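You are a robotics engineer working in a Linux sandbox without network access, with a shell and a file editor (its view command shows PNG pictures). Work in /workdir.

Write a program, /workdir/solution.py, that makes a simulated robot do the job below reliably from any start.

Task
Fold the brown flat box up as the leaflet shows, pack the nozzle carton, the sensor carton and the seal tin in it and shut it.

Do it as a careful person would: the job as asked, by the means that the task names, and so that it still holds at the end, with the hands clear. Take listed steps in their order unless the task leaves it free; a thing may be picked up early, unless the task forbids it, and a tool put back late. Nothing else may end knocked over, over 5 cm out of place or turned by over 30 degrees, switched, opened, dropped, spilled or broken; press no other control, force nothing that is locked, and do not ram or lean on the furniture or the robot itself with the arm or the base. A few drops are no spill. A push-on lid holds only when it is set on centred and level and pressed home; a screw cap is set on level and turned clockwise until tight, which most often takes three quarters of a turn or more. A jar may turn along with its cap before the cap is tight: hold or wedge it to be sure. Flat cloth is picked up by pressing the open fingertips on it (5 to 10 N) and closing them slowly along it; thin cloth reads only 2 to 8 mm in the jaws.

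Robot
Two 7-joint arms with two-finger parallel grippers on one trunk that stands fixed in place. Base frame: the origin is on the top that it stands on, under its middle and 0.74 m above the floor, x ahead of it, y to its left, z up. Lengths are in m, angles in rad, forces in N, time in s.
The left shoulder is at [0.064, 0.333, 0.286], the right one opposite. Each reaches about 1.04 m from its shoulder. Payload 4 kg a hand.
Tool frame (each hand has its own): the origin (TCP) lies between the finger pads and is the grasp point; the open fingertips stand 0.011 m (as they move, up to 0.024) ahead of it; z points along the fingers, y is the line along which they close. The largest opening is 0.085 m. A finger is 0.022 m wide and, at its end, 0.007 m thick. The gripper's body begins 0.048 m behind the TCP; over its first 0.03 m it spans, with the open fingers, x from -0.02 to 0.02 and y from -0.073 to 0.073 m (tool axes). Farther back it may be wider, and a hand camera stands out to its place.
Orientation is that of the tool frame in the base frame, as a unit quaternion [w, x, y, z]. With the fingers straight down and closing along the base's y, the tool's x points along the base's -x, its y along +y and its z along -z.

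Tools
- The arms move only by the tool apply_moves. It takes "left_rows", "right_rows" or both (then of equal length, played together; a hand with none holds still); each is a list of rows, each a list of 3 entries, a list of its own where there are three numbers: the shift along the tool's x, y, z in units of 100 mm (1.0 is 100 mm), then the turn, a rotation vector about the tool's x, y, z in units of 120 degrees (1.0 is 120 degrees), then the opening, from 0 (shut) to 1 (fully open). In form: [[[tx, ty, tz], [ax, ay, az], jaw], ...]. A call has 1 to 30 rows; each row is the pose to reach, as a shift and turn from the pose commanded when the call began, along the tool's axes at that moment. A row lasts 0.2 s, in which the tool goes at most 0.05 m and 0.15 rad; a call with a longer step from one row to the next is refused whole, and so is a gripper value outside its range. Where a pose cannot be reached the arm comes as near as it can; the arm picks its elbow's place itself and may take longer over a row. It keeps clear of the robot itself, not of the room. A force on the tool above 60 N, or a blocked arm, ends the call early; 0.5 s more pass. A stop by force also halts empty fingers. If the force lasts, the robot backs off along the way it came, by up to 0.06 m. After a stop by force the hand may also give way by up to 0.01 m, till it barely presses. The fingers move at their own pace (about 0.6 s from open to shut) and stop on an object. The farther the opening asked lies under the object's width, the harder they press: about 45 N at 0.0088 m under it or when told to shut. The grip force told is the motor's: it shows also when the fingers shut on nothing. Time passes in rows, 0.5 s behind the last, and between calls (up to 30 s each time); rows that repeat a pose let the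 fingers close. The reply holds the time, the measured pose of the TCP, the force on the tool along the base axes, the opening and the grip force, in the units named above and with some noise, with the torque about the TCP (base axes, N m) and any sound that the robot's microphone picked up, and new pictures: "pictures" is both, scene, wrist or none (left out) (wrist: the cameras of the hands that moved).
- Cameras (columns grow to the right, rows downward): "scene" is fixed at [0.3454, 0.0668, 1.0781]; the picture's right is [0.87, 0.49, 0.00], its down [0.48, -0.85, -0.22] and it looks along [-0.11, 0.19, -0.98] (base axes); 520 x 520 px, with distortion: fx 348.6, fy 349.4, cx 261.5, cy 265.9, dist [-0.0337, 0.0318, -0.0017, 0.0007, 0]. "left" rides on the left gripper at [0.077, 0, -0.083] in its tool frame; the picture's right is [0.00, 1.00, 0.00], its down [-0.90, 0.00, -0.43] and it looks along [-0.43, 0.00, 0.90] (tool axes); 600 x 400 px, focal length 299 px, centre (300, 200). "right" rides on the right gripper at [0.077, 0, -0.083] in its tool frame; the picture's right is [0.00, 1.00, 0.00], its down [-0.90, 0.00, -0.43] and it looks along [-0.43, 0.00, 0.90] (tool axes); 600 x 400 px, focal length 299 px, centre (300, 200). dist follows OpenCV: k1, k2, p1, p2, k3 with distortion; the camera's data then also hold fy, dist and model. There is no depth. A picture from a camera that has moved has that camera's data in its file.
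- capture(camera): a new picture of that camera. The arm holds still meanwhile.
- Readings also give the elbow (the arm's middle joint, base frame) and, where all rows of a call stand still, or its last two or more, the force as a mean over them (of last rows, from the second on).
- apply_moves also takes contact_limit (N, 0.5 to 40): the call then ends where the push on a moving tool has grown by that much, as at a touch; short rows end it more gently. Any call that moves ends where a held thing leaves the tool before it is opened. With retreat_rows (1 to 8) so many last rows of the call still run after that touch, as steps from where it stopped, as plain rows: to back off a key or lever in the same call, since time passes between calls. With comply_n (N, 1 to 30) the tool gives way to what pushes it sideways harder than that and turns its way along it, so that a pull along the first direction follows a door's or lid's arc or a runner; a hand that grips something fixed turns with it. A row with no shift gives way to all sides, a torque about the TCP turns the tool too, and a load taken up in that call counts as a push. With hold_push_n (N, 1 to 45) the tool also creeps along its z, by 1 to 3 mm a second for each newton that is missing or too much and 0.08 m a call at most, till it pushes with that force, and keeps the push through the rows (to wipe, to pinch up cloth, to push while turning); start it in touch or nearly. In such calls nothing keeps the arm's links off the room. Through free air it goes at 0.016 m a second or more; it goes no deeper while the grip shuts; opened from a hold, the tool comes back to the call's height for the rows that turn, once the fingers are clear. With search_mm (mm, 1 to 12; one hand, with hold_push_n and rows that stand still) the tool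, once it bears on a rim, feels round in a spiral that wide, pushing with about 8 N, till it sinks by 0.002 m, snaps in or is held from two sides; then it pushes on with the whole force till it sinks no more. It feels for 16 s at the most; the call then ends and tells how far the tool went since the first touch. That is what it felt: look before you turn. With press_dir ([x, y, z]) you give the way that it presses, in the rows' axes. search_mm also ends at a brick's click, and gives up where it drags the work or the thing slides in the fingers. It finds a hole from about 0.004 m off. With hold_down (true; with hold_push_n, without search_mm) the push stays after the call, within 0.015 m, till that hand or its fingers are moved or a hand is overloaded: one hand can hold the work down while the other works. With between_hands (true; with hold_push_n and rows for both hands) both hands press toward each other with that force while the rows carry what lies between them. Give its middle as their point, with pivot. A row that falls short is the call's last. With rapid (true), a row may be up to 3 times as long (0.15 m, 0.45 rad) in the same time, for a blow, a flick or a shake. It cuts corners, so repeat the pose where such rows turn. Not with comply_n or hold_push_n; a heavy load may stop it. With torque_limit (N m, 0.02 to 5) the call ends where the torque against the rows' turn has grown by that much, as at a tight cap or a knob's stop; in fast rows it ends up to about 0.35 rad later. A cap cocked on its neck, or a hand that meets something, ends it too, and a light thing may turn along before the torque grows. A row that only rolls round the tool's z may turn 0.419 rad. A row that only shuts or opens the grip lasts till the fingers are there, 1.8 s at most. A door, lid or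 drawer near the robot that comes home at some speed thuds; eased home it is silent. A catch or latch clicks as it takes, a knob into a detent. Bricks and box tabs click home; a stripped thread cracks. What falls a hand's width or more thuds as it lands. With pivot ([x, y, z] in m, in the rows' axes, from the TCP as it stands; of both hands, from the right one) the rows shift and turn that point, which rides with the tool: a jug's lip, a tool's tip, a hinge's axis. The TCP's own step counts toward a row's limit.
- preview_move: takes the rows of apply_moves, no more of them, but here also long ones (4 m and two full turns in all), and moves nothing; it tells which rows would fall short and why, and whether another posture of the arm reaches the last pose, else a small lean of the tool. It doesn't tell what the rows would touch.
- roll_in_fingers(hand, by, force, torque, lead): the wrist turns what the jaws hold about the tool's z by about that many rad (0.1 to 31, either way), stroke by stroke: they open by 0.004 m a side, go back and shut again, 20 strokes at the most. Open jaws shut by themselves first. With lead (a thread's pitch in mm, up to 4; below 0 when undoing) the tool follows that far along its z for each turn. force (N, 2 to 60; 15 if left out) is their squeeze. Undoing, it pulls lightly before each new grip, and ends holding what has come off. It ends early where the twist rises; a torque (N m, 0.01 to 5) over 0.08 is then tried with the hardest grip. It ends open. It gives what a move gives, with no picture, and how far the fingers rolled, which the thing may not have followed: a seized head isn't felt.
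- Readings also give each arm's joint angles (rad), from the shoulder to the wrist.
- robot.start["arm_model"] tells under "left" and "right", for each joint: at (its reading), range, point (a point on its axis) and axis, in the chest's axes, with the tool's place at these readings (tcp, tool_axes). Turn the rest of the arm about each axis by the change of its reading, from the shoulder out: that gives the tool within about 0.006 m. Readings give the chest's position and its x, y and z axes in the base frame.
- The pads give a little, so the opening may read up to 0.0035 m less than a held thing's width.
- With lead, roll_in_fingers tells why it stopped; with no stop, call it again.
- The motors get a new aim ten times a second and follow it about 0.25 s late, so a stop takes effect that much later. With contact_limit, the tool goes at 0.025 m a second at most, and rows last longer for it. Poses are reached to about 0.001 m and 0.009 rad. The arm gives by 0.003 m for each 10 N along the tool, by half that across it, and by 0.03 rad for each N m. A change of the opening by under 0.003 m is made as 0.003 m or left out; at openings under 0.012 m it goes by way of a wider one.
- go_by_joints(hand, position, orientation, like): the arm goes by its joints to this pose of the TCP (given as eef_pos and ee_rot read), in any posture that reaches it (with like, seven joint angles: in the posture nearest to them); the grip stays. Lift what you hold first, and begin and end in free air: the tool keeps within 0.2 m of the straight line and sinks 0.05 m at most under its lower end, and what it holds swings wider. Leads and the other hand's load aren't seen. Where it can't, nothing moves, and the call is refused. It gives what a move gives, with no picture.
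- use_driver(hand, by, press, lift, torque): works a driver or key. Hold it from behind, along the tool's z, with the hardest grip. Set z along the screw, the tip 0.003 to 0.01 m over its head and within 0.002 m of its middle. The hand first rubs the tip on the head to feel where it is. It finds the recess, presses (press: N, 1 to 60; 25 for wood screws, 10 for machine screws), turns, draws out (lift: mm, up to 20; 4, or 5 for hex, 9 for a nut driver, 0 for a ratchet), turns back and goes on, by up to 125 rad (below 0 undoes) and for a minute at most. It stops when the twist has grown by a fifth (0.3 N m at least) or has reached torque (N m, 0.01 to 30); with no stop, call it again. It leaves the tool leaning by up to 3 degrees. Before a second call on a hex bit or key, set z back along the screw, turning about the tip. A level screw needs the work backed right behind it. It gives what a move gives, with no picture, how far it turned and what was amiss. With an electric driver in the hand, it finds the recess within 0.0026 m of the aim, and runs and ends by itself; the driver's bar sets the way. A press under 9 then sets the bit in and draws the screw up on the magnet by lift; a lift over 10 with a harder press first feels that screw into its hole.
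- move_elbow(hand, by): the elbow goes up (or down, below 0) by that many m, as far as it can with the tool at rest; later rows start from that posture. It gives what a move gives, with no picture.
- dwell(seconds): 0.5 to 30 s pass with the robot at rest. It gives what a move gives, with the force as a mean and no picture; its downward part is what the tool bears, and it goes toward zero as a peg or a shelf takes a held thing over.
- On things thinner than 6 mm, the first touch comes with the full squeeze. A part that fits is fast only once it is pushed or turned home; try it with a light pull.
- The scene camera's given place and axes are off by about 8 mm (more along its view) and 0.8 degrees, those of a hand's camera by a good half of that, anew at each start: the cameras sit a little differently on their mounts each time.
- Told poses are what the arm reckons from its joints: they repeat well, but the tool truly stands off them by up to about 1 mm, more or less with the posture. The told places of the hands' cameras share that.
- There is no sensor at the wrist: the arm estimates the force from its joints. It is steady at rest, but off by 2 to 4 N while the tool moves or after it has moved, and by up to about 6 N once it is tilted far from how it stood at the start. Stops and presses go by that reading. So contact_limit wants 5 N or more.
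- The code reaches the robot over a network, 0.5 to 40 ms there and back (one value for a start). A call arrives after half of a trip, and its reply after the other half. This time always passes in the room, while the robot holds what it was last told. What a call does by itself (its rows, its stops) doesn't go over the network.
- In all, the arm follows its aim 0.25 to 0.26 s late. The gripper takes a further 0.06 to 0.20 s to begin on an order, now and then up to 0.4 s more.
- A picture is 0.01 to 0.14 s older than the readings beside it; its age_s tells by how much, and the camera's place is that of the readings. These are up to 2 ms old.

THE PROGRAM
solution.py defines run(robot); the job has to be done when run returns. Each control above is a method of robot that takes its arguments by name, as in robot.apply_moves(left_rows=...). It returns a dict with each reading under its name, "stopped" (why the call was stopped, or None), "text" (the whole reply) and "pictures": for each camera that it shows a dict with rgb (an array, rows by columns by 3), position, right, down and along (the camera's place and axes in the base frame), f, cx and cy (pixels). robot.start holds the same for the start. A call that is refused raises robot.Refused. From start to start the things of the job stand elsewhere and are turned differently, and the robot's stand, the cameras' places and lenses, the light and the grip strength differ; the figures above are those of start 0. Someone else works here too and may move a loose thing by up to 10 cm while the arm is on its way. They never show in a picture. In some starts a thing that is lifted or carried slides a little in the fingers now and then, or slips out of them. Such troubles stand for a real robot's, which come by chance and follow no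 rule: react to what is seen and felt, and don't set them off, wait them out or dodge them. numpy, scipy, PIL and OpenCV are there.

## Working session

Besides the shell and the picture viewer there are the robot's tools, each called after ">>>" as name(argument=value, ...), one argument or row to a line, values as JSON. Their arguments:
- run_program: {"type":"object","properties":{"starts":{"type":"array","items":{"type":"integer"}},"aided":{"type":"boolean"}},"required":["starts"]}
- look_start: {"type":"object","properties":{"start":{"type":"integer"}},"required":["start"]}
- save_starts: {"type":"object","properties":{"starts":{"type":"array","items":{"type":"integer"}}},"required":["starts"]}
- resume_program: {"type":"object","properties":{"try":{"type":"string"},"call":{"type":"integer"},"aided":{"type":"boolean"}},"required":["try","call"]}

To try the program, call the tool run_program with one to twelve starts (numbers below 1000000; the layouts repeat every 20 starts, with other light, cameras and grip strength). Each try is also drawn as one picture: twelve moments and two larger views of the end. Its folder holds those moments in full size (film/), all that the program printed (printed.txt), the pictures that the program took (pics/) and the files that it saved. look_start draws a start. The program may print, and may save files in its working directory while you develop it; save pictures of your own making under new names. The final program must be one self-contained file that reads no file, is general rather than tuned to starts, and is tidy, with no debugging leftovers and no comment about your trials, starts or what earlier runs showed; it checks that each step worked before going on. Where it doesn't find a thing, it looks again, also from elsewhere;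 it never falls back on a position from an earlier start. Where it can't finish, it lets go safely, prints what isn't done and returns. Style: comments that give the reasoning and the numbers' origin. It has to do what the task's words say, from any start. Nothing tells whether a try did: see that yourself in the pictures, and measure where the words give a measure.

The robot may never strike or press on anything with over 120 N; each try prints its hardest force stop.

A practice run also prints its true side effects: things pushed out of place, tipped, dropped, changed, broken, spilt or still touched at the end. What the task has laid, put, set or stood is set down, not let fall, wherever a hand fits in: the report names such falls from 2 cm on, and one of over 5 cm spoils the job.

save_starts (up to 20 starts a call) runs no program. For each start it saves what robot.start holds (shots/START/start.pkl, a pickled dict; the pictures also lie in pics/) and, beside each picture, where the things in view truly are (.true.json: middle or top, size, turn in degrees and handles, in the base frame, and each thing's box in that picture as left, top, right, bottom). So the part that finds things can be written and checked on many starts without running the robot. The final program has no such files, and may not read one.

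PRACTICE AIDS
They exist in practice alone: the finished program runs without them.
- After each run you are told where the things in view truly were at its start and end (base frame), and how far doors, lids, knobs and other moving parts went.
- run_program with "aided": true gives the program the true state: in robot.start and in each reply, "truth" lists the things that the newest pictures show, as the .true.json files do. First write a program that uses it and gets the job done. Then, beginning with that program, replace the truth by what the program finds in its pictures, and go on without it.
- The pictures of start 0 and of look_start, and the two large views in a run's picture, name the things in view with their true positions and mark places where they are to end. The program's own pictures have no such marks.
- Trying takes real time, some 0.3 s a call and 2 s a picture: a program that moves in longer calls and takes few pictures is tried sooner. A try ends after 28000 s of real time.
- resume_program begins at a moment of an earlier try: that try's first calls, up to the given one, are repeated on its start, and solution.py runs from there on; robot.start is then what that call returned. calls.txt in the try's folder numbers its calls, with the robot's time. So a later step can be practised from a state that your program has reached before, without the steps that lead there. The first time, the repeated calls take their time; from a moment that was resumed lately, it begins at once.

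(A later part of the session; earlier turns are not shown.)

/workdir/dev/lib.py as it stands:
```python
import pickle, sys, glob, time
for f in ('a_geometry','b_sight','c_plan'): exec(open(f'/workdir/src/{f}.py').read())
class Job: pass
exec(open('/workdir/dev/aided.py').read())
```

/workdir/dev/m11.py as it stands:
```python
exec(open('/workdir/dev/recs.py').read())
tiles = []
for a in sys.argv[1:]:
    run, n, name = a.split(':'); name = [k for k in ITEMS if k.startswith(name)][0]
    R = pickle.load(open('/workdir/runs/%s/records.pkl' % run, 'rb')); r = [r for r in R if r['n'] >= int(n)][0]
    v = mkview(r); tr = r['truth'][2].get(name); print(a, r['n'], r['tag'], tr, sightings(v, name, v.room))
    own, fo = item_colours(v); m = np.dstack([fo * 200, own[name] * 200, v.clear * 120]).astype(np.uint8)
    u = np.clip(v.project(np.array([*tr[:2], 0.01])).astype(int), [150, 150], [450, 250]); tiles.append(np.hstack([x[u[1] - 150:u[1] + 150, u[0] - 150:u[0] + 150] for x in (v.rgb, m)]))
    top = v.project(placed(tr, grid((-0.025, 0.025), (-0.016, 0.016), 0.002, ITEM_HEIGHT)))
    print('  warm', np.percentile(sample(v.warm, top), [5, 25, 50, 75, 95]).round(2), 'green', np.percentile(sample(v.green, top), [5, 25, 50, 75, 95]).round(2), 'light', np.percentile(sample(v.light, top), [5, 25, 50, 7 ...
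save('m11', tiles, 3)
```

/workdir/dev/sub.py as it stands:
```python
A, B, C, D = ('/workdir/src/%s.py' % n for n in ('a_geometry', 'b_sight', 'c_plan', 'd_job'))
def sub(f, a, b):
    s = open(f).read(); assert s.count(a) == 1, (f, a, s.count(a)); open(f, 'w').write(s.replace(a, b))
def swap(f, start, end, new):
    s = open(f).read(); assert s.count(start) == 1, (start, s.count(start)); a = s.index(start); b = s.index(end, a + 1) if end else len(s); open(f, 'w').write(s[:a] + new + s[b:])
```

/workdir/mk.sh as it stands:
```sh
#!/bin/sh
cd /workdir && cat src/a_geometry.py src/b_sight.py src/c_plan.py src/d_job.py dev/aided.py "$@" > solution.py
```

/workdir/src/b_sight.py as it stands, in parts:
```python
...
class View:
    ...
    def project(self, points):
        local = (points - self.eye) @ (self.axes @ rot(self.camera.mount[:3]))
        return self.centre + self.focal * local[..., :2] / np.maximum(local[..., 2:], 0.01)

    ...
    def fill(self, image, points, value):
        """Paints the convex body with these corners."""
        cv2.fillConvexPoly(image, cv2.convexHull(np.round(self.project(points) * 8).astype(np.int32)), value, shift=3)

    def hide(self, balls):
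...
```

View /workdir/pics/m11.png

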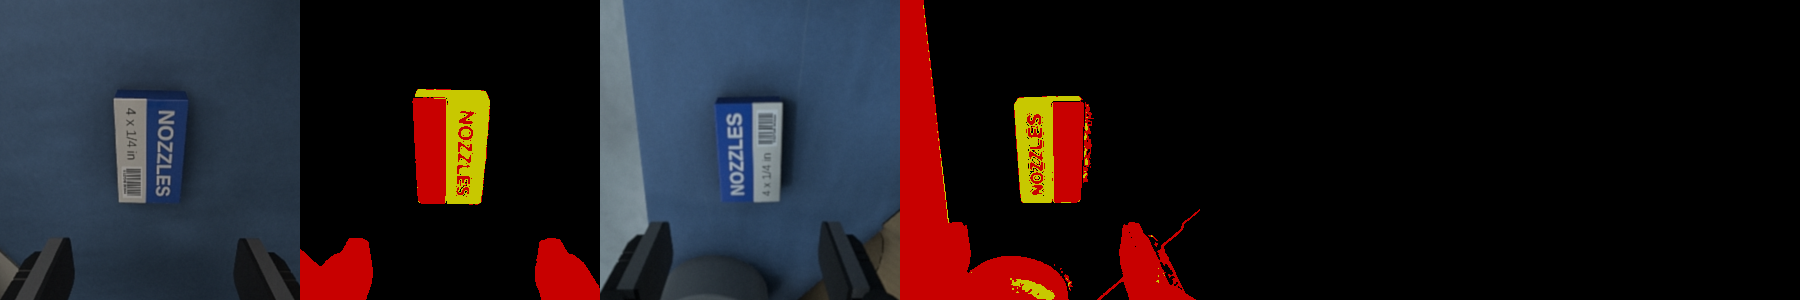

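```bash
cd /workdir; cat dev/recs.py; cat dev/m9.py
```

```text
exec(open('/workdir/dev/lib.py').read())
def mkview(r):
    cam = Camera(); cam.mount, cam.blue = r['mount'], r['blue']
    pic = dict(r['pic']); pic['rgb'] = cv2.imdecode(pic['rgb'], -1)
    room = Room(); room.bench, room.leaflet, room.items = r['bench'], r['leaflet'], r['items']
    v = View(pic, cam, r.get('gap', OPEN), room); v.hide(r['balls']); v.fill(v.clear, placed(r['leaflet'], LEAFLET), 0); v.rgb = pic['rgb']; v.r = r
    return v
def looks(run):
    R = pickle.load(open(run + '/records.pkl', 'rb')); out = []; true = dict.fromkeys(PANELS, 0.0)
    L = [r for r in R if 'moving' in r]
    for a, b in zip(L[::2], L[1::2]):
        place = None; before = dict(true)
        for r in (a, b):
            true.update(r['truth'][1])
            if r['truth'][0] is not None: place = r['truth'][0].copy()
        if place is None: continue
        place[2] = a['place'][2] + wrap(place[2] - a['place'][2])
        out.append(dict(run=run, recs=(a, b), place=place, angles={**true, 'base': 0}, guess=a['place'], before=a['angles'], moving=a['moving'], n=a['n'], packed=a['packed'], seen=set(a['truth'][1]) | set(b['truth'][1])))
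    return out
def overlay(v, place, angles, scale=2, colour=(255, 0, 0), im=None):
    im = cv2.resize(v.rgb, None, fx=scale, fy=scale, interpolation=cv2.INTER_CUBIC) if im is None else im
    fr = panel_frames(angles)
    for n, (R, t) in fr.items():
        uv = (v.project(placed(place, PANELS[n].outline @ R.T + t)) + 0.5) * scale - 0.5
        cv2.polylines(im, [np.round(uv * 8).astype(np.int32)], True, colour, 1, cv2.LINE_AA, 3)
    return im
def crop(v, place, angles, im, scale=2, size=None):
    uv = v.project(placed(place, card_points(angles))) * scale
    a = np.clip(uv.min(0) - 20, 0, [600 * scale - 50, 400 * scale - 50]).astype(int); b = np.clip(uv.max(0) + 20, a + 50, [600 * scale, 400 * scale]).astype(int)
    c = im[a[1]:b[1], a[0]:b[0]]
    if size:
        f = min(size[0] / c.shape[1], size[1] / c.shape[0]); c = cv2.resize(c, None, fx=f, fy=f, interpolation=cv2.INTER_AREA if f < 1 else cv2.INTER_CUBIC)
        o = np.zeros((size[1], size[0], 3), np.uint8); o[:c.shape[0], :c.shape[1]] = c[:size[1], :size[0]]; c = o
    return c
def save(name, tiles, cols):
    tiles = list(tiles) + [np.zeros_like(tiles[0])] * (-len(tiles) % cols)
    cv2.imwrite('/workdir/pics/%s.png' % name, np.vstack([np.hstack(tiles[i:i + cols]) for i in range(0, len(tiles), cols)])[..., ::-1])
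exec(open('/workdir/dev/recs.py').read())
tiles = []
for run in sorted(glob.glob('/workdir/runs/063_*')):
    R = pickle.load(open(run + '/records.pkl', 'rb')); out = []
    for i, r in enumerate(R):
        if r['tag'] != 'carry' or (i and R[i-1]['tag'] == 'carry'): continue
        v = mkview(r); aim = v.on_level(np.array([300, 200]), 0.01)
        c = [(np.hypot(*(p[:2] - aim[:2])), n) for n, p in r['truth'][2].items() if n not in r['packed']]
        if not c: continue
        n = min(c)[1]; tr = r['truth'][2][n]; f = sightings(v, n, v.room, np.array([*tr[:2], 0]))
        if not f: out.append('%d %s NONE' % (r['n'], n[:4])); continue
        s, p = max(f, key=lambda a: a[0]); d = p - tr; d[2] = 0 if n == 'seal tin' else wrap(2 * d[2]) / 2
        a = unit(-v.axes[:2, 1]); e = [d[:2] @ a, d[:2] @ [-a[1], a[0]]]
        out.append('%s %.2f[%.0f %.0f %.0f]' % (n[:3], s, e[0] * 1000, e[1] * 1000, d[2] * 57.3))
        if np.hypot(*e) > 0.0035 and len(tiles) < 12:
            im = v.rgb.copy()
            for pl, col in ((tr, (255, 0, 0)), (p, (255, 255, 0))):
                uv = v.project(placed(pl, item_corners(n))); k = len(uv) // 2
                cv2.polylines(im, [np.round(uv[k:]).astype(np.int32)], True, col, 1)
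            fo = item_colours(v)[1]; m = np.dstack([fo * 200, fo * 200, v.clear * 120]).astype(np.uint8)
            u = np.clip(uv.mean(0).astype(int), [100, 100], [500, 300]); tiles.append(np.hstack([x[u[1] - 100:u[1] + 100, u[0] - 100:u[0] + 100] for x in (im, m)]))
    if out: print(run[-7:], ' '.join(out))
save('m9', tiles, 4)
```

```bash
cd /workdir; cat > /tmp/e1.py <<'EOF'
exec(open('/workdir/dev/sub.py').read())
sub(B, '''        """Paints the convex body with these corners."""
        cv2.fillConvexPoly(image, cv2.convexHull(np.round(self.project(points) * 8).astype(np.int32)), value, shift=3)
''', '''        """Paints the convex body with these corners, as far as it lies in front of the camera."""
        depth = (points - self.eye) @ self.axes[:, 2] - 0.02
        front, behind = points[depth > 0], points[depth <= 0]
        share = depth[depth > 0, None] / np.subtract.outer(depth[depth > 0], depth[depth <= 0])
        corners = np.vstack([front, *(front[:, None] + share[..., None] * (behind - front[:, None]))])
        if len(corners):
            cv2.fillConvexPoly(image, cv2.convexHull(np.round(self.project(corners) * 8).astype(np.int32)), value, shift=3)
''')
EOF
python /tmp/e1.py; ./mk.sh; python dev/m11.py 070_start27:103:nozzle 070_start34:459:nozzle 2>&1 | tail -30; cat src/a_geometry.py
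```

```text
070_start27:103:nozzle 103 carry [ 0.252   0.242  -0.1745] [(0.9132269024848938, array([0.2512, 0.2416, 2.9845]))]
  warm [-0.66 -0.3   0.31  0.5   0.52] green [-0.08 -0.06 -0.03  0.    0.01] light [3.99 4.12 4.61 4.86 4.91]
070_start34:459:nozzle 459 carry [0.024  0.158  1.6406] [(0.8027808666229248, array([0.0232, 0.1575, 1.6232]))]
  warm [-0.88 -0.01  0.38  0.5   0.51] green [-0.08 -0.05 -0.01  0.    0.01] light [4.11 4.54 4.88 4.99 5.08]
import re
from collections import Counter, namedtuple
from functools import cached_property, lru_cache
from itertools import combinations, product

import cv2
import numpy as np
from scipy.optimize import least_squares, minimize
from scipy.sparse import coo_matrix
from scipy.sparse.csgraph import dijkstra
from scipy.spatial import cKDTree
from scipy.spatial.transform import Rotation

rad = np.radians
X, Y, Z = np.eye(3)


class Snag(Exception):
    """A step did not go as planned; the hands back off and it is tried again."""


class OutOfReach(Snag):
    """An arm fell short of a pose."""


class GiveUp(Exception):
    """The job cannot be finished."""


def unit(v):
    v = np.asarray(v, float)
    return v / np.maximum(np.linalg.norm(v, axis=-1, keepdims=True), 1e-12)


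def rot(vector):
    return cv2.Rodrigues(np.asarray(vector, float))[0]


def rot_vector(R):
    return Rotation.from_matrix(R).as_rotvec()


def wrap(angle):
    return (angle + np.pi) % (2 * np.pi) - np.pi


def heading(angle):
    return np.array([np.cos(angle), np.sin(angle), 0.0])


def apart(a, b):
    """The distance along the bench."""
    return np.hypot(a[0] - b[0], a[1] - b[1])


def placed(place, points):
    """Points given in the frame of a thing that lies at place = (x, y, yaw)."""
    return np.asarray(points) @ rot(Z * place[2]).T + [place[0], place[1], 0]


def unplaced(place, points):
    return (np.asarray(points) - [place[0], place[1], 0]) @ rot(Z * place[2])


def downward(camera_side, lean_x=0.0, lean_y=0.0):
    """Fingers down, the tool's x along camera_side, the wrist leant toward its x and y (degrees)."""
    x = unit(camera_side)
    return np.column_stack([x, np.cross(-Z, x), -Z]) @ rot(-Y * rad(lean_x)) @ rot(X * rad(lean_y))


# ---------------------------------------------------------------------------------------------
# The blank. Its frame has the origin under the middle of the base, +y toward the lid. The
# outline and the creases are measured from straight-down pictures of the flat blank.
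# ---------------------------------------------------------------------------------------------

CARD = 0.003  # thickness; the creases turn about its middle
Panel = namedtuple("Panel", "parent crease outward outline")


def _panels():
    def mirrored(half):
        return half + [(-x, y) for x, y in half[::-1]]

    def panel(parent, crease, outward, outline, side=1):
        flip = np.array([side, 1, 1])
        points = np.array([(x, y, 0) for x, y in outline[::side]]) / 1000 * flip + Z * CARD / 2
        return Panel(parent, np.array([*crease, 0]) / 1000 * flip + Z * CARD / 2, outward * flip, points)

    # In mm, each outline counter-clockwise.
    panels = {
        "base": panel(None, (0, 0), Y, mirrored([(86.5, -81.5), (86.5, 81.5)])),
        "front": panel("base", (0, -81.5), -Y, mirrored([(87.7, -130.7), (87.7, -81.5)])),
        "top": panel("front", (0, -130.7), -Y, mirrored([(84, -137.3), (84, -130.7)])),
        "inner": panel("top", (0, -137.3), -Y, mirrored(
            [(30.5, -184.4), (31, -187.6), (63.5, -187.6), (64, -184.4), (80.6, -184.4), (83.6, -137.3)])),
        "back": panel("base", (0, 81.5), Y, mirrored([(86.5, 81.5), (86.5, 130.7)])),
        "lid": panel("back", (0, 130.7), Y, mirrored([(83, 130.7), (83, 283.7)])),
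        "flap": panel("lid", (0, 283.7), Y, mirrored([(77.5, 283.7), (66, 325.6)])),
    }
    for side, tag in ((1, "+"), (-1, "-")):
        panels["side" + tag] = panel(
            "base", (86.5, 0), X, [(86.5, -78), (135.7, -78), (135.7, 78), (86.5, 78)], side)
        panels["front ear" + tag] = panel(
            "side" + tag, (112, -78), -Y, [(89.5, -138.3), (123.5, -138.3), (134, -118), (134, -78), (89.5, -78)], side)
        panels["back ear" + tag] = panel(
            "side" + tag, (112, 78), Y, [(89.5, 78), (134, 78), (134, 115.3), (123.8, 135.3), (89.5, 135.3)], side)
        panels["wing" + tag] = panel(
            "lid", (82, 207), X,
            [(82, 137), (95.3, 141.6), (111, 158.6), (123.3, 183.3), (123.3, 262.7), (82, 277.6)], side)
    return panels


PANELS = _panels()
AXES = {name: np.cross(panel.outward, Z) for name, panel in PANELS.items()}
SIGN = {"+": 1, "-": -1}
ROLLED = {"front": 90, "top": 80, "inner": 99}  # the folds of the finished front wall


def rolled(angles):
    return ROLLED.items() <= angles.items()


def panel_frames(angles):
    """For each panel the turn and shift that take it from the flat blank to the given folds (degrees)."""
    frames = {}
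    for name, panel in PANELS.items():
        if panel.parent is None:
            frames[name] = np.eye(3), np.zeros(3)
            continue
        R, t = frames[panel.parent]
        fold = rot(AXES[name] * rad(angles.get(name, 0)))
        frames[name] = R @ fold, R @ (panel.crease - fold @ panel.crease) + t
    return frames


def along_outline(outline, spacing):
    """Evenly spread points on a closed outline, and the direction of the outline at each."""
    points, directions = [], []
    for a, b in zip(outline, np.roll(outline, -1, axis=0)):
        count = max(1, round(np.linalg.norm(b - a) / spacing))
        points += [a + (b - a) * (i + 0.5) / count for i in range(count)]
        directions += [unit(b - a)] * count
    return np.array(points), np.array(directions)


RIMS = {name: np.vstack([along_outline(panel.outline, 0.012)[0], panel.outline]) for name, panel in PANELS.items()}


def card_points(angles, names=PANELS):
    """Points on the rims of the panels, in the box's frame."""
    return np.vstack([RIMS[name] @ R.T + t for name, (R, t) in panel_frames(angles).items() if name in names])


def raised(points):
    return points[points[:, 2] > 0.008]


ITEM_HEIGHT = 0.02
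ITEMS = {"nozzle carton": (0.075, 0.044), "sensor carton": (0.085, 0.034), "seal tin": (0.051, 0.051)}


# ---------------------------------------------------------------------------------------------
# The robot
# ---------------------------------------------------------------------------------------------

HANDS = ("left", "right")
OTHER = {"left": "right", "right": "left"}
SHOULDER = {"left": np.array([0.06, 0.33, 0.286]), "right": np.array([0.06, -0.33, 0.286])}
WRIST = 0.3095  # from the arm model: the wrist's axes cross this far behind the TCP
OPEN = 0.085
PAD = 0.011  # half a finger's width
FINGER = 0.007  # its thickness at the end
HIGH = 0.32  # TCP height for travel: the fingertips pass over the leaflet's top (0.265)
SETTLING = 5  # s; a bent crease takes its set with a time constant of about 3 s
REST, INSIST = 0, -1  # given as a way's step: the hand waits there; or first makes up for the arm's give


def tip(gap):
    """How far the fingertips stand ahead of the TCP: they swing on 57 mm links, from 0.011 to 0.024."""
    sine = gap / 2 / 0.05715 - 0.1028
    return 0.024 + 0.05715 * (np.sqrt(1 - sine ** 2) - 0.9947)


@lru_cache(None)
def tool_balls(gap):
    """The hand, its camera and the arm up to the wrist as balls (x, y, z, radius) in the tool frame."""
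    half, end = gap / 2, tip(gap)
    balls = [(0, 0, -0.075, 0.040), (0, 0, -0.115, 0.043), (0.077, 0, -0.088, 0.031), (0.05, 0, -0.118, 0.028)]
    balls += [(0, 0, -back, 0.049) for back in (0.165, 0.215, 0.265, WRIST)]
    for s in (-1, 1):
        balls += [(0, s * (half + 0.002), end - 0.010, 0.011), (0, s * (half + 0.005), end - 0.030, 0.013),
                  (0, s * (half + 0.014), end - 0.053, 0.018), (0, s * (0.043 + 0.12 * gap), -0.062, 0.022),
                  (0.058, s * 0.02, -0.155, 0.033)]
    return np.array(balls)


def hand_balls(p, R, gap):
    balls = tool_balls(gap)
    return np.column_stack([p + balls[:, :3] @ R.T, balls[:, 3]])


def high_elbow(hand, wrist):
    """Where the elbow is when it is right up. The arm's links are 0.421 and 0.314 long."""
    way, span = unit(wrist - SHOULDER[hand]), np.linalg.norm(wrist - SHOULDER[hand], axis=-1, keepdims=True)
    along = (0.421 ** 2 - 0.314 ** 2 + span ** 2) / (2 * span)
    return SHOULDER[hand] + along * way + np.sqrt(np.maximum(0.421 ** 2 - along ** 2, 0)) * unit(Z - way * way[..., 2:])


def arm_balls(hand, p, R, gap, elbow=None):
    """The whole arm as balls in the base frame."""
    wrist = p - WRIST * R[:, 2]
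    elbow = high_elbow(hand, wrist) if elbow is None else elbow
    links = np.vstack([np.linspace(wrist, elbow, 6)[1:], np.linspace(elbow, SHOULDER[hand], 7)[1:]])
    return np.vstack([hand_balls(p, R, gap), np.column_stack([links, np.full(11, 0.05)])])


def ball_gap(a, b):
    return (np.linalg.norm(a[:, None, :3] - b[:, :3], axis=-1) - a[:, 3:] - b[:, 3]).min()


def to_polar(hand, p, R):
    """A pose as the arm sees it: bearing and reach of the wrist, height, lean, and roll from the bearing."""
    wrist = p - WRIST * R[:, 2] - SHOULDER[hand]
    outer = np.sign(SHOULDER[hand][1]) * 0.9  # the way behind the shoulder leads round its outer side
    bearing = outer + wrap(np.arctan2(wrist[1], wrist[0]) - outer)
    local = rot(-Z * bearing) @ R
    lean = unit(np.cross(-Z, local[:, 2])) * np.arccos(np.clip(-local[2, 2], -1, 1))
    x = rot(-lean) @ local[:, 0]
    return np.array([bearing, np.hypot(wrist[0], wrist[1]), p[2], lean[0], lean[1], np.arctan2(x[1], x[0])])


def from_polar(hand, polar):
    bearing, reach, height, lean_x, lean_y, roll = polar
    R = rot(Z * bearing) @ rot([lean_x, lean_y, 0]) @ downward(heading(roll))
    p = SHOULDER[hand] + reach * heading(bearing) + WRIST * R[:, 2]
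    return np.array([p[0], p[1], height]), R


class Arms:
    """Moves the hands through poses in the base frame, keeping track of what each was last told."""
    ROWS = 30  # the most that a call takes

    def __init__(self, robot, room):
        self.robot, self.room = robot, room
        self.reading = robot.start
        self.p, self.R, self.gap = {}, {}, {}
        self.clicks = 0
        for hand in HANDS:
            self.p[hand], self.R[hand] = self.measured(hand)
            self.gap[hand] = min(OPEN, self.opening(hand))

    def measured(self, hand):
        w, x, y, z = self.reading[hand + "_ee_rot"]
        return np.array(self.reading[hand + "_eef_pos"], float), Rotation.from_quat([x, y, z, w]).as_matrix()

    def force(self, hand):
        return np.array(self.reading[hand + "_contact_force"], float)

    def opening(self, hand):
        return self.reading[hand + "_finger_gap"]

    def give(self, hand):
        """The arm yields to a load by about 1 mm for 2 N, which tells the load better than the force reading."""
        return self.measured(hand)[0] - self.p[hand]

    def balls(self, hand):
        return arm_balls(hand, self.p[hand], self.R[hand], self.gap[hand], self.reading[hand + "_elbow"])

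    def rows(self, hand, poses):
        p0, R0 = self.p[hand], self.R[hand]
        return [[(R0.T @ (p - p0) / 0.1).tolist(), (rot_vector(R0.T @ R) / rad(120)).tolist(), float(gap / OPEN)]
                for p, R, gap in poses]

    def play(self, hand, poses, carrying=False, **options):
        """Goes through (p, R, gap) poses, one a row. Returns False if a contact limit ended the move."""
        other = OTHER[hand]
        while poses:
            batch, poses = poses[:self.ROWS], poses[self.ROWS:]
            try:
                self.reading = self.robot.apply_moves(**{hand + "_rows": self.rows(hand, batch)}, **options)
            except self.robot.Refused as refusal:
                raise Snag(f"a move was refused: {refusal}") from None
            self.p[hand], self.R[hand], self.gap[hand] = batch[-1]
            text, stopped = self.reading["text"], self.reading["stopped"]
            self.clicks += " ".join(re.findall(r"heard: (.*)", text)).count("click")
            if not stopped and "out of reach" not in text:
                continue
            row = re.search(r"row (\d+)", stopped or text)
            done = min(int(row.group(1)), len(batch)) if row else len(batch)
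            self.p[hand], self.R[hand], self.gap[hand] = *self.measured(hand), batch[done - 1][2]
            if not stopped:
                raise OutOfReach(f"the {hand} hand did not reach its pose")
            # A stop leaves both hands where they are, and so also ends the other's push.
            pushing = self.p[other], self.R[other]
            self.p[other], self.R[other] = self.measured(other)
            if "left the tool" in stopped and not carrying:
                # Card that was only pressed on counts as held; leaving it is meant.
                if np.linalg.norm(pushing[0] - self.p[other]) > 0.003:
                    self.go(other, *pushing, step=0.005)
                rest = batch[done - 1:] + poses
                poses = self.line(hand, *rest[0], step=0.02) + rest[1:]
            elif "contact_limit" in options and "passed its limit" not in stopped and "left the tool" not in stopped:
                return False
            else:
                raise Snag(stopped.split(";")[0])
        return True

    def line(self, hand, p, R=None, gap=None, step=0.04, start=None):
        """Poses on a straight line, within the 0.05 m and 0.15 rad that a row may go."""
        p0, R0, gap0 = start or (self.p[hand], self.R[hand], self.gap[hand])
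        turn = rot_vector(R0.T @ (R0 if R is None else R))
        count = max(1, int(np.ceil(max(np.linalg.norm(p - p0) / step, np.linalg.norm(turn) / min(0.13, 5 * step)))))
        return [(p0 + (p - p0) * f, R0 @ rot(turn * f), gap0 if gap is None else gap)
                for f in np.arange(1, count + 1) / count]

    def go(self, hand, p, R=None, gap=None, step=0.04, **options):
        return self.play(hand, self.line(hand, np.asarray(p, float), R, gap, step), **options)

    def follow(self, hand, ways, R, **options):
        """Goes through (point, gap, step a row) ways with the tool's orientation fixed."""
        poses = []
        for p, gap, step in ways:
            if step > 0:
                poses += self.line(hand, p, R, gap, step, poses[-1] if poses else None)
                continue
            if not self.play(hand, poses, **options):
                return False
            poses = []
            if step == INSIST:
                self.insist(hand)
            self.reading = self.robot.dwell(seconds=SETTLING)
        return self.play(hand, poses, **options)

    def insist(self, hand):
        """Pushes on till the hand truly is where it was sent."""
        aim = self.p[hand]
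        for _ in range(3):
            short = aim - self.measured(hand)[0]
            if np.linalg.norm(short) < 0.002 or np.linalg.norm(self.force(hand)) > 35:
                break
            self.go(hand, self.p[hand] + short, step=0.003)

    def grip(self, hand, gap):
        self.play(hand, [(self.p[hand], self.R[hand], gap)])

    def rise(self, hand, height=HIGH, **options):
        x, y, z = self.p[hand]
        if z < height - 0.002:
            self.follow(hand, [(np.array([x, y, min(height, z + 0.03)]), None, 0.015),
                               (np.array([x, y, height]), None, 0.045)], None, **options)

    def route(self, hand, start, end, gap):
        """The least room on the best way from one pose to another, and its rows.

        It leads round the arm's own base, never rolling the camera past the shoulder, where the last
        joint ends. The robot does not keep its hands off each other or off the room, so bearing,
        reach and the hand's own turn are each timed early, evenly or late, whichever passes best."""
        a, b = to_polar(hand, *start), to_polar(hand, *end)
        other = self.balls(OTHER[hand])

        def poses(timing, count):
            f = np.arange(count + 1)[:, None] / count
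            shares = np.hstack([f, np.minimum(2 * f, 1), np.maximum(2 * f - 1, 0)])
            polar = a + (b - a) * shares[:, [timing[0] % 3, timing[1], 0, *[timing[2]] * 3]]
            if timing[0] == 3:  # the wrist takes the chord, as far as the shoulder lets it
                x, y, _ = ((1 - f) * a[1] * heading(a[0]) + f * b[1] * heading(b[0])).T
                polar[:, 0], polar[:, 1] = np.arctan2(y, x), np.maximum(np.hypot(x, y), min(a[1], b[1], 0.26))
            return [from_polar(hand, row) for row in polar]

        best = -1, None, None
        chords = [(3, 0, turn) for turn in range(3)] if abs(a[0] - b[0]) < 2.8 else []
        for timing in chords + list(product(range(3), repeat=3)):
            path = poses(timing, 16)
            balls = np.vstack([arm_balls(hand, *pose, gap) for pose in path[1:-1]])
            near = np.vstack([hand_balls(*pose, gap) for pose in path[1:-1]])
            room = min(ball_gap(balls, other) - 0.01, (self.room.hand_distance(near[:, :3]) - near[:, 3]).min())
            if room > best[0] + 0.002:
                best = room, timing, path
            if room > 0.025:
                break
        room, timing, path = best
        longest = max(max(np.linalg.norm(p1 - p0) / 0.045, np.linalg.norm(rot_vector(R0.T @ R1)) / 0.135)
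                      for (p0, R0), (p1, R1) in zip(path, path[1:]))
        return room, [(*pose, gap) for pose in poses(timing, max(1, int(np.ceil(longest * 16))))[1:]]

    def swing(self, hand, p, R, gap=None):
        self.rise(hand)
        self.travel(hand, self.route(hand, (self.p[hand], self.R[hand]), (p, R), self.gap[hand] if gap is None else gap)[1])

    def travel(self, hand, poses, **options):
        """The arm answers a roll of the hand by swinging its elbow out of line, so that is raised again on the way."""
        while poses:
            rolls = np.array([to_polar(hand, p, R)[5] for p, R, _ in poses]) - to_polar(hand, self.p[hand], self.R[hand])[5]
            count = max(1, np.sum(np.maximum.accumulate(np.abs(rolls)) < 0.8))
            self.play(hand, poses[:count], **options)
            poses = poses[count:]
            self.raise_elbow(hand)
        # Rows are steps from the pose last commanded, so a stop can leave an offset; in free air it shows.
        p, R = self.measured(hand)
        if np.linalg.norm(p - self.p[hand]) > 0.002 or np.linalg.norm(rot_vector(R.T @ self.R[hand])) > 0.015:
            self.p[hand], self.R[hand] = p, R

    def raise_elbow(self, hand):
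        """With the upper arm upright, the first joint can wind up; reaching out from there would flip the arm over."""
        bearing = to_polar(hand, self.p[hand], self.R[hand])[0] * np.sign(SHOULDER[hand][1])
        if abs(self.reading[hand + "_joint angles"][0] + bearing) > 1.25 and self.p[hand][2] > HIGH - 0.01:
            self.elbow_up(hand)
        astray = high_elbow(hand, self.p[hand] - WRIST * self.R[hand][:, 2]) - self.reading[hand + "_elbow"]
        if np.linalg.norm(astray) > 0.04:
            try:
                self.reading = self.robot.move_elbow(hand=hand, by=float(astray[2] + 0.02))
            except self.robot.Refused as refusal:
                print(f"The {hand} elbow stays where it is: {refusal}")

    def make_way(self, hand, points):
        """Takes this hand up and out to its own side, the farther, the nearer the other comes with these points."""
        side = np.sign(SHOULDER[hand][1])
        bearing = np.interp((side * np.asarray(points)[..., 1]).max(), [-0.2, 0.05, 0.25], rad([-25, 10, 55]))
        now = to_polar(hand, self.p[hand], self.R[hand])
        self.rise(hand)
        if side * now[0] < bearing - 0.05:
            self.swing(hand, *from_polar(hand, [side * bearing, 0.31, HIGH, 0, 0, np.clip(now[5], -2.2, 2.2)]))

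    def elbow_up(self, hand):
        """Takes the plain posture, with the whole arm in one upright plane."""
        polar = to_polar(hand, self.p[hand], self.R[hand])
        side = np.sign(SHOULDER[hand][1])
        x, y, z, w = Rotation.from_matrix(self.R[hand]).as_quat()
        like = [-side * polar[0], 0.1, 0, 1.7, 0, 1.3, -side * polar[5]]
        try:
            self.reading = self.robot.go_by_joints(hand=hand, position=self.p[hand].tolist(),
                                                   orientation=[float(v) for v in (w, x, y, z)],
                                                   like=[float(v) for v in like])
        except self.robot.Refused as refusal:
            print(f"The {hand} arm keeps its posture: {refusal}")
```

```bash
cd /workdir; sed -n 1,440p src/c_plan.py
```

```text
# ---------------------------------------------------------------------------------------------
# Strokes: what a hand does to the card, in the box's frame. Each comes in many variants (spot,
# roll, lean), since the arm bases, the mast and the leaflet leave room for only some of them.
#
# A crease yields at about 0.1 N m and springs back to about 0.6 of the farthest fold, less
# 4 degrees; it takes a few seconds to settle. So a panel that is to stand is bent to 160.
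# ---------------------------------------------------------------------------------------------

Stroke = namedtuple("Stroke", "ways R cost")  # ways: (TCP, opening, step a row)

BITE = 0.010  # the finger is first sent this far past a cut edge; the arm gives, and pushes with 10 to 20 N
BESIDE = 0.008  # it comes down this far from the edge
PRESS = 0.009  # a pressing hand is sent this far under the card's face, for about 20 N
AT_EDGE = 4  # so many ways of a lift lead up to the push on the edge
WALL = 0.0492  # the walls' height, from crease to crease
RIM = WALL + CARD
HOLD_GAP = 0.06  # two fingertips this far apart keep the blank from turning
REACH = 0.2022  # from the back wall's crease to the flap's, with the lid straight


def fingertip_path(crease, outward, track, R):
    """TCP ways that lead the shut fingers' lower leading corner along (out from the crease, height, step)."""
    to_tcp = -tip(0) * R[:, 2] + R[:, 0] * np.sign(R[:, 0] @ outward) * PAD + Z * FINGER * abs(R[2, 1])
    ways = []
    for out, height, step in track:
        ways.append((crease * [1, 1, 0] + outward * out + Z * height + to_tcp if step > 0 else ways[-1][0], 0.0, step))
    return ways


def edge_track(length, bite):
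    """Down beside a cut edge, and against it. Pressed on the bench, the finger's corner gets under the card's."""
    return [(length + BESIDE, 0.07, 0.045), (length + BESIDE, 0.008, 0.016), (length + BESIDE, -0.0035, 0.005),
            (length - bite, -0.0035, 0.004)]


def lift_track(length):
    """Flat card offers only its cut edge, and friction there carries it up. It falls back to about 25 degrees.

    The finger may slip over the edge from 20 degrees on, so a short lift first makes room to get under it."""
    def arc(angles):
        bites = np.interp(angles, [20, 45], [BITE, 0.007])
        return [((length - bite) * np.cos(a), (length - bite / 2) * np.sin(a) - 0.002, 0.0055) for a, bite in zip(rad(angles), bites)]

    under = [(length + 0.007, 0.012, 0.008), (length + 0.007, -0.001, 0.008)] + [(length - BITE, -0.001, 0.005)] * 2
    return (edge_track(length, BITE) + arc([8, 16, 26]) + [(0, 0, REST)] + under + arc([8, 16, 24, 32, 40, 48, 56])
            + [(0.8 * length, 0.5 * length, 0.008), (length + 0.006, 0.25 * length, 0.008)])


def face_track(radius, angles):
    """Where the outer face of a panel lies, that far from its crease, at these folds."""
    return [(radius * np.cos(a) + CARD / 2 * np.sin(a), radius * np.sin(a) + CARD / 2 * (1 - np.cos(a)), 0.007)
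            for a in rad(angles)]


def pushes(crease, outward, spots, track, cameras=(1, -1), leans=(0, 10, -10, 20, -20)):
    """The narrow side of the fingers leads: it is flat right down to the bench, which their back is not."""
    along = np.abs(np.cross(outward, Z))
    strokes = []
    for spot, camera, lean in product(spots, cameras, leans):
        R = downward(outward * camera, 0, lean)
        strokes.append(Stroke(fingertip_path(crease + along * spot, outward, track, R), R, 0.0003 * abs(lean) + 0.03 * abs(spot)))
    return strokes


def flap_strokes(name, length, spots, until, flat):
    """Takes a panel's edge well up the finger, bends it to until, and follows it back so that it doesn't flick."""
    over = list(np.linspace(90, until, 8))
    track = (lift_track(length) if flat else [(length + 0.006, 0.07, 0.045)]) + [(length + 0.006, 0.003, 0.012)]
    track += [(length * np.cos(a) + CARD / 2, length * (np.sin(a) - 0.27), 0.007) for a in rad([20, 35, 50, 65, 78])]
    track += face_track(0.73 * length, over) + [(0, 0, INSIST)] + face_track(0.73 * length, over[-2::-2] + [80])
    track += [(track[-1][0] + 0.01, 0.07, 0.015)]
    if name in SIDES:
        # A crease sticks anywhere within 7 degrees of its rest. A side that leans in would drive
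        # its ears' tips into the base, so the finger goes over it and leaves it leaning out a little.
        inside = -2 * PAD - 0.012
        track += [(inside, 0.065, 0.02), (inside, 0.036, 0.015), (inside + 0.014, 0.036, 0.004), (inside, 0.036, 0.008),
                  (inside, 0.07, 0.02)]
    track += [(track[0][0], 0.07, 0.03)]
    return pushes(PANELS[name].crease, PANELS[name].outward, spots, track)


def front_strokes(side):
    """A push on the far edge would buckle the creases beyond the front wall, so they are lifted by a side edge."""
    strokes = pushes(-Y * 0.170, side * X, [0], edge_track(0.0816, 0.008))
    for ways, _, _ in strokes:
        start, at_edge = ways[0][0], ways[-1][0]
        ways += [(at_edge + 0.092 * np.array([0, 1 - np.cos(a), np.sin(a)]), 0.0, 0.0075)
                 for a in rad([4, 12, 21, 30, 39, 49, 58, 49, 39, 30])]
        ways += [(ways[-1][0] + side * X * 0.02, 0.0, 0.008), (start, 0.0, 0.03)]
    return strokes


def on_face(angles, name, radius):
    """The y and z of a point on a panel's outer face, that far from its crease."""
    R, t = panel_frames(angles)[name]
    return (R @ (PANELS[name].crease + PANELS[name].outward * radius - Z * CARD / 2) + t)[1:]


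def jaw_strokes(spots, track, leans=(0, 10, -10, 20, -20)):
    """The fingers close along the box's y; the track gives (middle of the jaws, height of their ends, opening, step)."""
    strokes = []
    for spot, camera, lean in product(spots, (X, -X), leans):
        R = downward(camera, lean)
        ways = [(np.array([spot, y, z + PAD * abs(R[2, 0])]) - tip(gap) * R[:, 2], gap, step) for y, z, gap, step in track]
        strokes.append(Stroke(ways, R, 0.0003 * abs(lean) + 0.03 * abs(spot)))
    return strokes


def wall_point(state, radius):
    return on_face(dict(zip(("front", "top", "inner"), state)), "inner", radius)


def roll_strokes(front, top, inner):
    """The fingers stand the front wall up and lay the inner wall over the ears; then they pinch it home.

    All creases yield at about the same torque. The front wall's has the longest lever and folds
    first, as long as the fingers rise faster than the far edge; then the wall top's, till it lies
    on the ears; then the inner wall's. A lone finger curls when its back is pushed, so they stay shut till then."""
    top, inner = max(top, 7), max(inner, 6)
    states = [(f, top, inner) for f in np.linspace(front - 12, 90, 9)]
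    states += [(90, bend - max(inner, 12), max(inner, 12)) for bend in (30, 50, 66, 82) if bend > top + inner]
    track = []
    for state in states:
        y, z = wall_point(state, np.interp(sum(state), [120, 180], [0.033, 0.039]))
        if sum(state) < 90:
            y, z = wall_point(state, WALL) - [0, 0.016]
        track.append((y - FINGER, z, 0.0, 0.006))
    (y, z, _, _), (pad, level, _, _) = track[0], track[-1]
    track = [(y - 0.005, 0.115, 0.0, 0.045), (y - 0.005, z, 0.0, 0.02)] + track[1:]
    track += [(pad - gap / 2, level, gap, 0.004) for gap in np.arange(0.014, 0.057, 0.007)]
    return jaw_strokes((0, -0.04, 0.04), track + STRADDLE + PINCH_HOME)


# Straight down, till the inner wall's edge lies on the pad. The outer finger closes in on the front wall.
STRADDLE = [((pad + outer) / 2, z, pad - outer, 0.005) for pad, outer, z in
            ((-0.043, -0.098, 0.048), (-0.043, -0.090, 0.036), (-0.043, -0.086, 0.022), (-0.044, -0.084, 0.0065))]
# The inner wall's tabs scrape over the base, so the pinch is right beside them.
PINCH_HOME = [(-0.084 + gap / 2, 0.0065, gap, 0.003) for gap in (0.034, 0.028, 0.022, 0.017, 0.012)]
PINCH_HOME += [(-0.0782, 0.0065, 0.03, 0.003), (-0.0782, 0.11, 0.03, 0.02)]


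def ear_stroke(name, R, start):
    """The outer finger walks the ear in; the inner one takes it over and crimps it against the side wall.

    A push high on the ear would tip the side wall in and jam the ear's tip on the card beneath. So
    the first part goes to the flat pad, low down, and not to a finger's back, which bulges higher up."""
    side, outward = SIGN[name[-1]] * X, PANELS[name].outward
    crease = side * 0.0865 + outward * 0.078
    across = R[:, 1] * np.sign(R[:, 1] @ side)
    # The corners of a pad, at the finger's end and level with the wall's upper edge.
    pad = np.array([x * R[:, 0] - up * R[:, 2] for x, up in product((-PAD, PAD), (0, 0.03))])

    def touching(fold, radius, back):
        """Where a pad's end is when its finger, whose back lies that way, touches the ear's outer face."""
        a = rad(fold)
        ear, face = outward * np.cos(a) - side * np.sin(a), side * np.cos(a) + outward * np.sin(a)
        return crease + radius * ear + (CARD / 2 - (np.vstack([pad, pad + back * FINGER]) @ face).min()) * face

    def way(middle, gap, height):
        lowest = PAD * abs(R[2, 0]) + (gap / 2 + FINGER) * abs(R[2, 1])
        return middle * [1, 1, 0] + Z * max(height, 0.008 + lowest) - tip(gap) * R[:, 2], gap, 0.009

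    def by_outer(fold, radius, gap):
        return way(touching(fold, radius, across) - across * gap / 2, gap, 0)

    def by_inner(fold, slack, gap=None):
        inner = touching(fold, 0.039, -across)
        gap = gap or max(0.014, (CARD / 2 + slack - (inner - crease) @ side - (pad @ side).min()) / (across @ side))
        return way(inner + across * gap / 2, gap, 0.022)

    ways = [by_outer(fold, 0.042, np.interp(fold, [50, 105], [0.05, 0.032])) for fold in np.linspace(start, 110, 13)]
    # The fingers start up to 0.6 s late, so a pose is repeated where the next move needs them in place.
    ways += [by_outer(110, 0.022, 0.014)] * 4 + [by_inner(85, 0, 0.014)] + [by_inner(85, 0.009)] * 4
    # The outer finger passes the wall's end, and then backs the wall.
    ways += [by_inner(fold, np.interp(fold, [100, 140], [0.009, 0])) for fold in np.linspace(98, 163, 6)]
    ways += [(*ways[-1][:2], REST)] + [by_inner(fold, 0) for fold in np.linspace(150, 88, 6)] + [by_inner(78, 0.005)]
    (first, gap, _), (last, wide, _) = ways[0], ways[-1]
    return [(first + Z * 0.07, gap, 0.04), (first, gap, 0.014), *ways[1:], (last + Z * 0.06, wide, 0.015), (first + Z * 0.07, gap, 0.03)]


def ear_strokes(name, start):
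    """Fingers that lean over the ear meet it at its top, and are avoided."""
    faces = unit(np.array([[1, 0.7], [0.2, 1]]) @ [SIGN[name[-1]] * X, PANELS[name].outward])
    strokes = []
    for camera, lean_x, lean_y in product((Y, -Y), (0, 12, -12, 22, -22), (0, 5, -5, 11, -11, 18, -18)):
        R = downward(camera, lean_x, lean_y)
        over = (faces @ R[:, 2]).max()
        if over < 0.22:
            strokes.append(Stroke(ear_stroke(name, R, start), R, 0.0002 * (abs(lean_x) + abs(lean_y)) + 0.06 * max(over + 0.03, 0)))
    return strokes


def back_strokes():
    """Pushed while it lies flat, the lid would fold instead of the back wall. Drawn up by the flap, it stays straight."""
    def arc(angles, gap, step):
        return [(0.0815 + (REACH + 0.002) * np.cos(a), 0.018 + (REACH + 0.002) * np.sin(a), gap, step) for a in rad(angles)]

    track = [(0.0835 + REACH, 0.08, 0.06, 0.045)] + arc([0], 0.06, 0.015) + arc([0, 0, *range(5, 66, 10)], 0.0, 0.011)
    track += arc([65], 0.0, INSIST) + arc([55, 43, 31], 0.0, 0.014) + arc([31], 0.04, 0.014)
    return jaw_strokes((0, -0.03, 0.03), track + [(track[-1][0], 0.17, 0.04, 0.02)], (0, 12, -12, 22, -22, 30, -30))


def lid_track(angles, step):
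    """On the lid's outer face, drawing back from its edge as it comes down, to leave room for the other hand."""
    return [(*on_face({"back": 90, "lid": a}, "lid", np.interp(a, [12, 55], [0.125, 0.08])), step) for a in angles]


# The far edge rests 0.024 up the finger while the back wall rises. At 50 degrees the lid no longer
# shoves the box; at 68 the flap swings free over the wall top; at 83 it is well inside.
SWEEP = [(0.30, 0.14, 0.045), (0.30, 0.036, 0.03)]
SWEEP += [(0.0815 + REACH * np.cos(a), REACH * np.sin(a) - 0.024, 0.011) for a in rad(range(20, 91, 10))]
LID_STAGES = [SWEEP + lid_track([12, 22, 32, 41, 50], 0.008), lid_track([60, 68], 0.005), lid_track([75, 83], 0.003),
              lid_track([87, 91], 0.003), [(0.0, 0.12, 0.012)]]
TUCK_LEAN = 22  # the other hand leans out this far, clear of the flap's edge
ON_WALL = (-0.077, RIM + 0.006 * np.tan(rad(TUCK_LEAN)))  # its fingers' end rests on the wall's outer edge


def tuck_track():
    """The side of the fingers folds the flap in by its edge, which stays 0.009 up them."""
    edges = [on_face({"back": 90, "lid": 67, "flap": f}, "flap", 0.0406) for f in (50, 60, 70, 80, 90, 98, 103)]
    return [(y + 0.009 * np.tan(rad(TUCK_LEAN)), max(z - 0.009, 0.0595), 0.004) for y, z in edges]


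def wall_holds():
    """Shut fingers pressed on the wall top from outside."""
    y, z = ON_WALL
    track = [(-y, z + 0.06, 0.045), (-y, z + 0.005, 0.015), (-y, z - PRESS, 0.004)]
    strokes = []
    for spot, lean in product((0, -0.035, 0.035), (0, 12, -12, 22, -22)):
        R = downward(-Y, TUCK_LEAN, lean)
        strokes.append(Stroke(fingertip_path(X * spot, -Y, track, R), R, 0.0002 * abs(lean) + 0.05 * abs(spot)))
    return strokes


def holds(x_range, y_range, obstacles, rows=4):
    """Both fingertips pressed on the card within these bounds, clear of the card that stands or will rise."""
    tree, balls = cKDTree(obstacles), tool_balls(HOLD_GAP)
    strokes = []
    for roll, lean in product(rad(np.arange(0, 360, 45)), (0, 12, -12, 24, -24)):
        R = downward(heading(roll), lean)
        spread = np.abs(R[:2, 1]) * (HOLD_GAP + FINGER) / 2
        for x, y in product(np.linspace(x_range[0] + spread[0], x_range[1] - spread[0], 4),
                            np.linspace(y_range[0] + spread[1], y_range[1] - spread[1], rows)):
            p = np.array([x, y, CARD + PAD * abs(R[2, 0])]) - tip(HOLD_GAP) * R[:, 2]
            column = np.vstack([p + Z * up + balls[:, :3] @ R.T for up in (0, 0.02, 0.04)])
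            if (tree.query(column)[0] - np.tile(balls[:, 3], 3)).min() > 0.005:
                ways = [(p + Z * 0.06, HOLD_GAP, 0.045), (p + Z * 0.005, HOLD_GAP, 0.015), (p - Z * PRESS, HOLD_GAP, 0.004)]
                strokes.append(Stroke(ways, R, 0.0002 * abs(lean)))
    return strokes


def swept(angles, name, folds):
    """The card that stands, and the room that one panel passes through."""
    return raised(np.vstack([card_points({**angles, name: fold}) for fold in folds]))


# ---------------------------------------------------------------------------------------------
# Choosing among the variants. A margin is the least room left, in m.
# ---------------------------------------------------------------------------------------------

ROOMY = 0.02  # more room than this counts for nothing


class Room:
    """What stands on the bench besides the box."""

    def __init__(self):
        self.leaflet = (2, 0, 0)  # middle of its front edge, and the way in which it leans back; far off till seen
        self.bench = None  # x from, x to, y from, y to
        self.items = {}  # name: place
        self.failed = Counter()  # by item, hand and lean: how often the arm fell short

    def on_bench(self, points):
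        """How far the points lie inside the bench's edges."""
        x0, x1, y0, y1 = self.bench
        return np.minimum(points[..., :2] - [x0, y0], [x1, y1] - points[..., :2]).min(axis=-1)

    @staticmethod
    def robot_distance(points):
        """To the arm bases with the upper arms above, and to the mast, which leans back by 1 in 4; all are 0.1 across."""
        x, y, z = np.moveaxis(points, -1, 0)
        return np.minimum(np.hypot(x - 0.06, np.abs(y) - 0.33), np.hypot(x + 0.25 * z, y)) - 0.05

    def leaflet_distance(self, points):
        """It is 0.42 wide, 0.193 deep and 0.265 tall, and its face slopes back by 0.52 in 1."""
        depth, across, z = np.moveaxis(unplaced(self.leaflet, points), -1, 0)
        return np.maximum.reduce([np.abs(across) - 0.21, (0.52 * z - depth) / 1.127, z - 0.265, depth - 0.193])

    def item_distance(self, points, name):
        local = np.abs(unplaced(self.items[name], points)) - [*np.array(ITEMS[name]) / 2, ITEM_HEIGHT]
        return local.max(axis=-1)

    def hand_distance(self, points, items=()):
        # The robot's own guard keeps 0.008 more. The pegboard stands beyond the limits in x, before or behind.
        x = points[..., 0]
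        return np.minimum.reduce([self.robot_distance(points) - 0.008, self.leaflet_distance(points), 0.56 - x, x + 0.27]
                                 + [self.item_distance(points, name) for name in items])

    def card_margin(self, points, place, items=()):
        """Flat card slips under the rims of the arm bases and the mast; standing card does not."""
        points = placed(place, points)
        margins = [self.robot_distance(raised(points)).min(initial=1), self.leaflet_distance(points).min(),
                   self.on_bench(placed(place, PANELS["base"].outline)).min() + OVERHANG]
        return min(margins + [self.item_distance(points, name).min() for name in items])


OVERHANG = 0.03  # the base may stand out over the bench's edge by a sixth of its width


class Variants:
    """The variants of a stroke, with the room that each takes up on its way, and down and up from travel height."""

    def __init__(self, strokes):
        self.strokes = strokes
        self.cost = np.array([s.cost for s in strokes])
        self.camera = np.array([s.R[:, 0] for s in strokes])
        self.spot = np.array([s.ways[len(s.ways) // 2][0] for s in strokes])
        telling = self._telling(strokes[0].ways)
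        balls, tcps = [], []
        for ways, R, _ in strokes:
            poses = [ways[i][:2] for i in telling]
            ends = [ways[0]] + [ways[-1]] * (len(ways) > 3)
            poses += [(np.array([p[0], p[1], z]), gap) for p, gap, _ in ends for z in (0.16, 0.24, HIGH)]
            balls.append(np.vstack([hand_balls(p, R, gap) for p, gap in poses]))
            tcps.append([p for p, _ in poses])
        self.balls, self.tcps = np.array(balls), np.array(tcps)
        self.wrists = self.tcps - WRIST * np.array([s.R[:, 2] for s in strokes])[:, None]

    @staticmethod
    def _telling(ways):
        chosen = [0]
        for i, (p, _, _) in enumerate(ways):
            if min(np.linalg.norm(p - ways[j][0]) for j in chosen) > 0.025:
                chosen.append(i)
        lowest = int(np.argmin([p[2] for p, _, _ in ways]))
        return sorted({*chosen, lowest})

    def margins(self, hand, place, room, items=(), card=None):
        reach = reach_margin(hand, placed(place, self.wrists), (self.camera @ rot(Z * place[2]).T)[:, None])
        # The robot's own guard keeps the TCP 0.075 off a line in the mast's front.
        x, y, z = np.moveaxis(placed(place, self.tcps), -1, 0)
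        margin = np.minimum(np.minimum(reach, np.hypot(x - 0.046 + 0.25 * z, y) - 0.075).min(axis=1), ROOMY)
        able = margin > 0
        balls = self.balls[able]
        points = placed(place, balls[..., :3])
        clear = room.hand_distance(points, items)
        if card is not None:
            clear = np.minimum(clear, card.query(points)[0] + 0.005)  # the fingers are flatter than their balls
        margin[able] = np.minimum(margin[able], (clear - balls[..., 3]).min(axis=1, initial=1))
        return margin


def reach_margin(hand, wrist, camera):
    """The elbow folds till the wrist is 0.245 from the shoulder; the last joint ends with the camera toward it.

    The arm would meet the mast 100 degrees in from straight ahead; the first joint ends 160 degrees out."""
    arm = wrist - SHOULDER[hand]
    facing = (unit(arm[..., :2]) * unit(camera[..., :2])).sum(axis=-1)
    inward = -arm[..., 1] * np.sign(SHOULDER[hand][1])
    off_mast = np.maximum(arm[..., 0] + 0.19 * inward + 0.01, -0.09 - inward)
    return np.minimum.reduce([(np.hypot(arm[..., 0], arm[..., 1]) - 0.24) / 2, (0.72 - np.linalg.norm(arm, axis=-1)) / 2,
                              (facing + 0.9) / 10, off_mast / 3])


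def to_segment(points, start, ends):
    """Distances from j groups of points to the k segments from start to ends: the least in each group."""
    way = ends - start
    offset = points - start
    along = np.clip(offset @ way.T / (way ** 2).sum(-1), 0, 1)
    return np.linalg.norm(offset[:, :, None] - along[..., None] * way, axis=-1).min(axis=1)


Plan = namedtuple("Plan", "score hand stroke hold fold choice", defaults=[None] * 5)
NO_PLAN = Plan(-1)


def best_of(plans):
    return max(plans, key=lambda plan: plan.score, default=NO_PLAN)


def plan_alone(variants, places, room, items=(), hands=HANDS):
    """The best hand and variant for a stroke that has to fit at all these places."""
    best = NO_PLAN
    for hand in hands:
        margin = np.min([variants.margins(hand, place, room, items) for place in places], axis=0)
        score = np.where(margin > 0.002, margin - variants.cost, -1)
        if score.max() > best.score:
            best = Plan(score.max(), hand, variants.strokes[score.argmax()])
    return best


class Fold:
    """A stroke of one hand while the other holds the box down. A lift gives the outward side of the edge it pushes."""

    def __init__(self, strokes, holding, card, edge=None, lever_limit=0.04):
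        self.work, self.hold, self.card, self.edge = Variants(strokes), Variants(holding), card, edge
        still = self.hold.balls[:, :len(tool_balls(0)) * 2]
        self.apart = np.array([self._apart(balls, still) for balls in self.work.balls])
        self.cost = self.work.cost[:, None] + self.hold.cost
        self.pressed = np.array([[p + R @ [0, side * gap / 2, tip(gap)] for side in (1, -1)]
                                 for (*_, (p, gap, _)), R, _ in holding])
        if edge is not None:
            self.feet = np.array([s.ways[AT_EDGE - 2][0] + tip(0) * s.R[:, 2] for s in strokes])
            # A push that passes the holding fingers far off would turn the blank under them.
            lever = np.abs((self.feet[:, None] - self.pressed.mean(axis=1)) @ np.cross(edge, Z))
            self.cost = self.cost + 0.05 * lever + np.maximum(lever - lever_limit, 0)

    @staticmethod
    def _apart(moving, still):
        moving = moving[moving[:, 3] > 0.015]
        still = still[:, still[0, :, 3] > 0.015]
        square = (still[..., :3] ** 2).sum(-1)[..., None] + (moving[:, :3] ** 2).sum(-1) - 2 * still[..., :3] @ moving[:, :3].T
        return (np.sqrt(np.maximum(square, 0)) - still[..., 3:] - moving[:, 3]).min(axis=(1, 2))

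    def plan(self, place, room, items=()):
        best = NO_PLAN
        if room.card_margin(self.card, place, items) < 0.002:
            return best
        for hand in HANDS:
            other = OTHER[hand]
            work = self.work.margins(hand, place, room, items)
            if self.edge is not None:
                # The fingertip presses on the bench. Just off the bench it would catch on that edge, not the card's.
                inside = room.on_bench(placed(place, self.feet))
                work[(inside < -0.004) & (inside > -0.036)] = -1
            j = np.flatnonzero(work > 0)
            if not len(j):
                continue
            hold = self.hold.margins(other, place, room, items)
            k = np.flatnonzero((hold > 0) & (room.on_bench(placed(place, self.pressed)).min(axis=1) > 0.004))
            if not len(k):
                continue
            # The forearms run from the wrists toward their bases, and may neither cross nor pass the other wrist.
            moving = placed(place, self.work.wrists[j])[..., :2]
            still = placed(place, self.hold.wrists[k, 0])[:, :2]
            forearms = np.minimum(to_segment(moving, SHOULDER[other][:2], still),
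                                  to_segment(still[:, None], SHOULDER[hand][:2], moving[:, 0]).T) - 0.115
            uncrossed = (np.sign(SHOULDER[hand][1]) * (moving[:, :1, 1] - still[:, 1]) + 0.05) / 5
```

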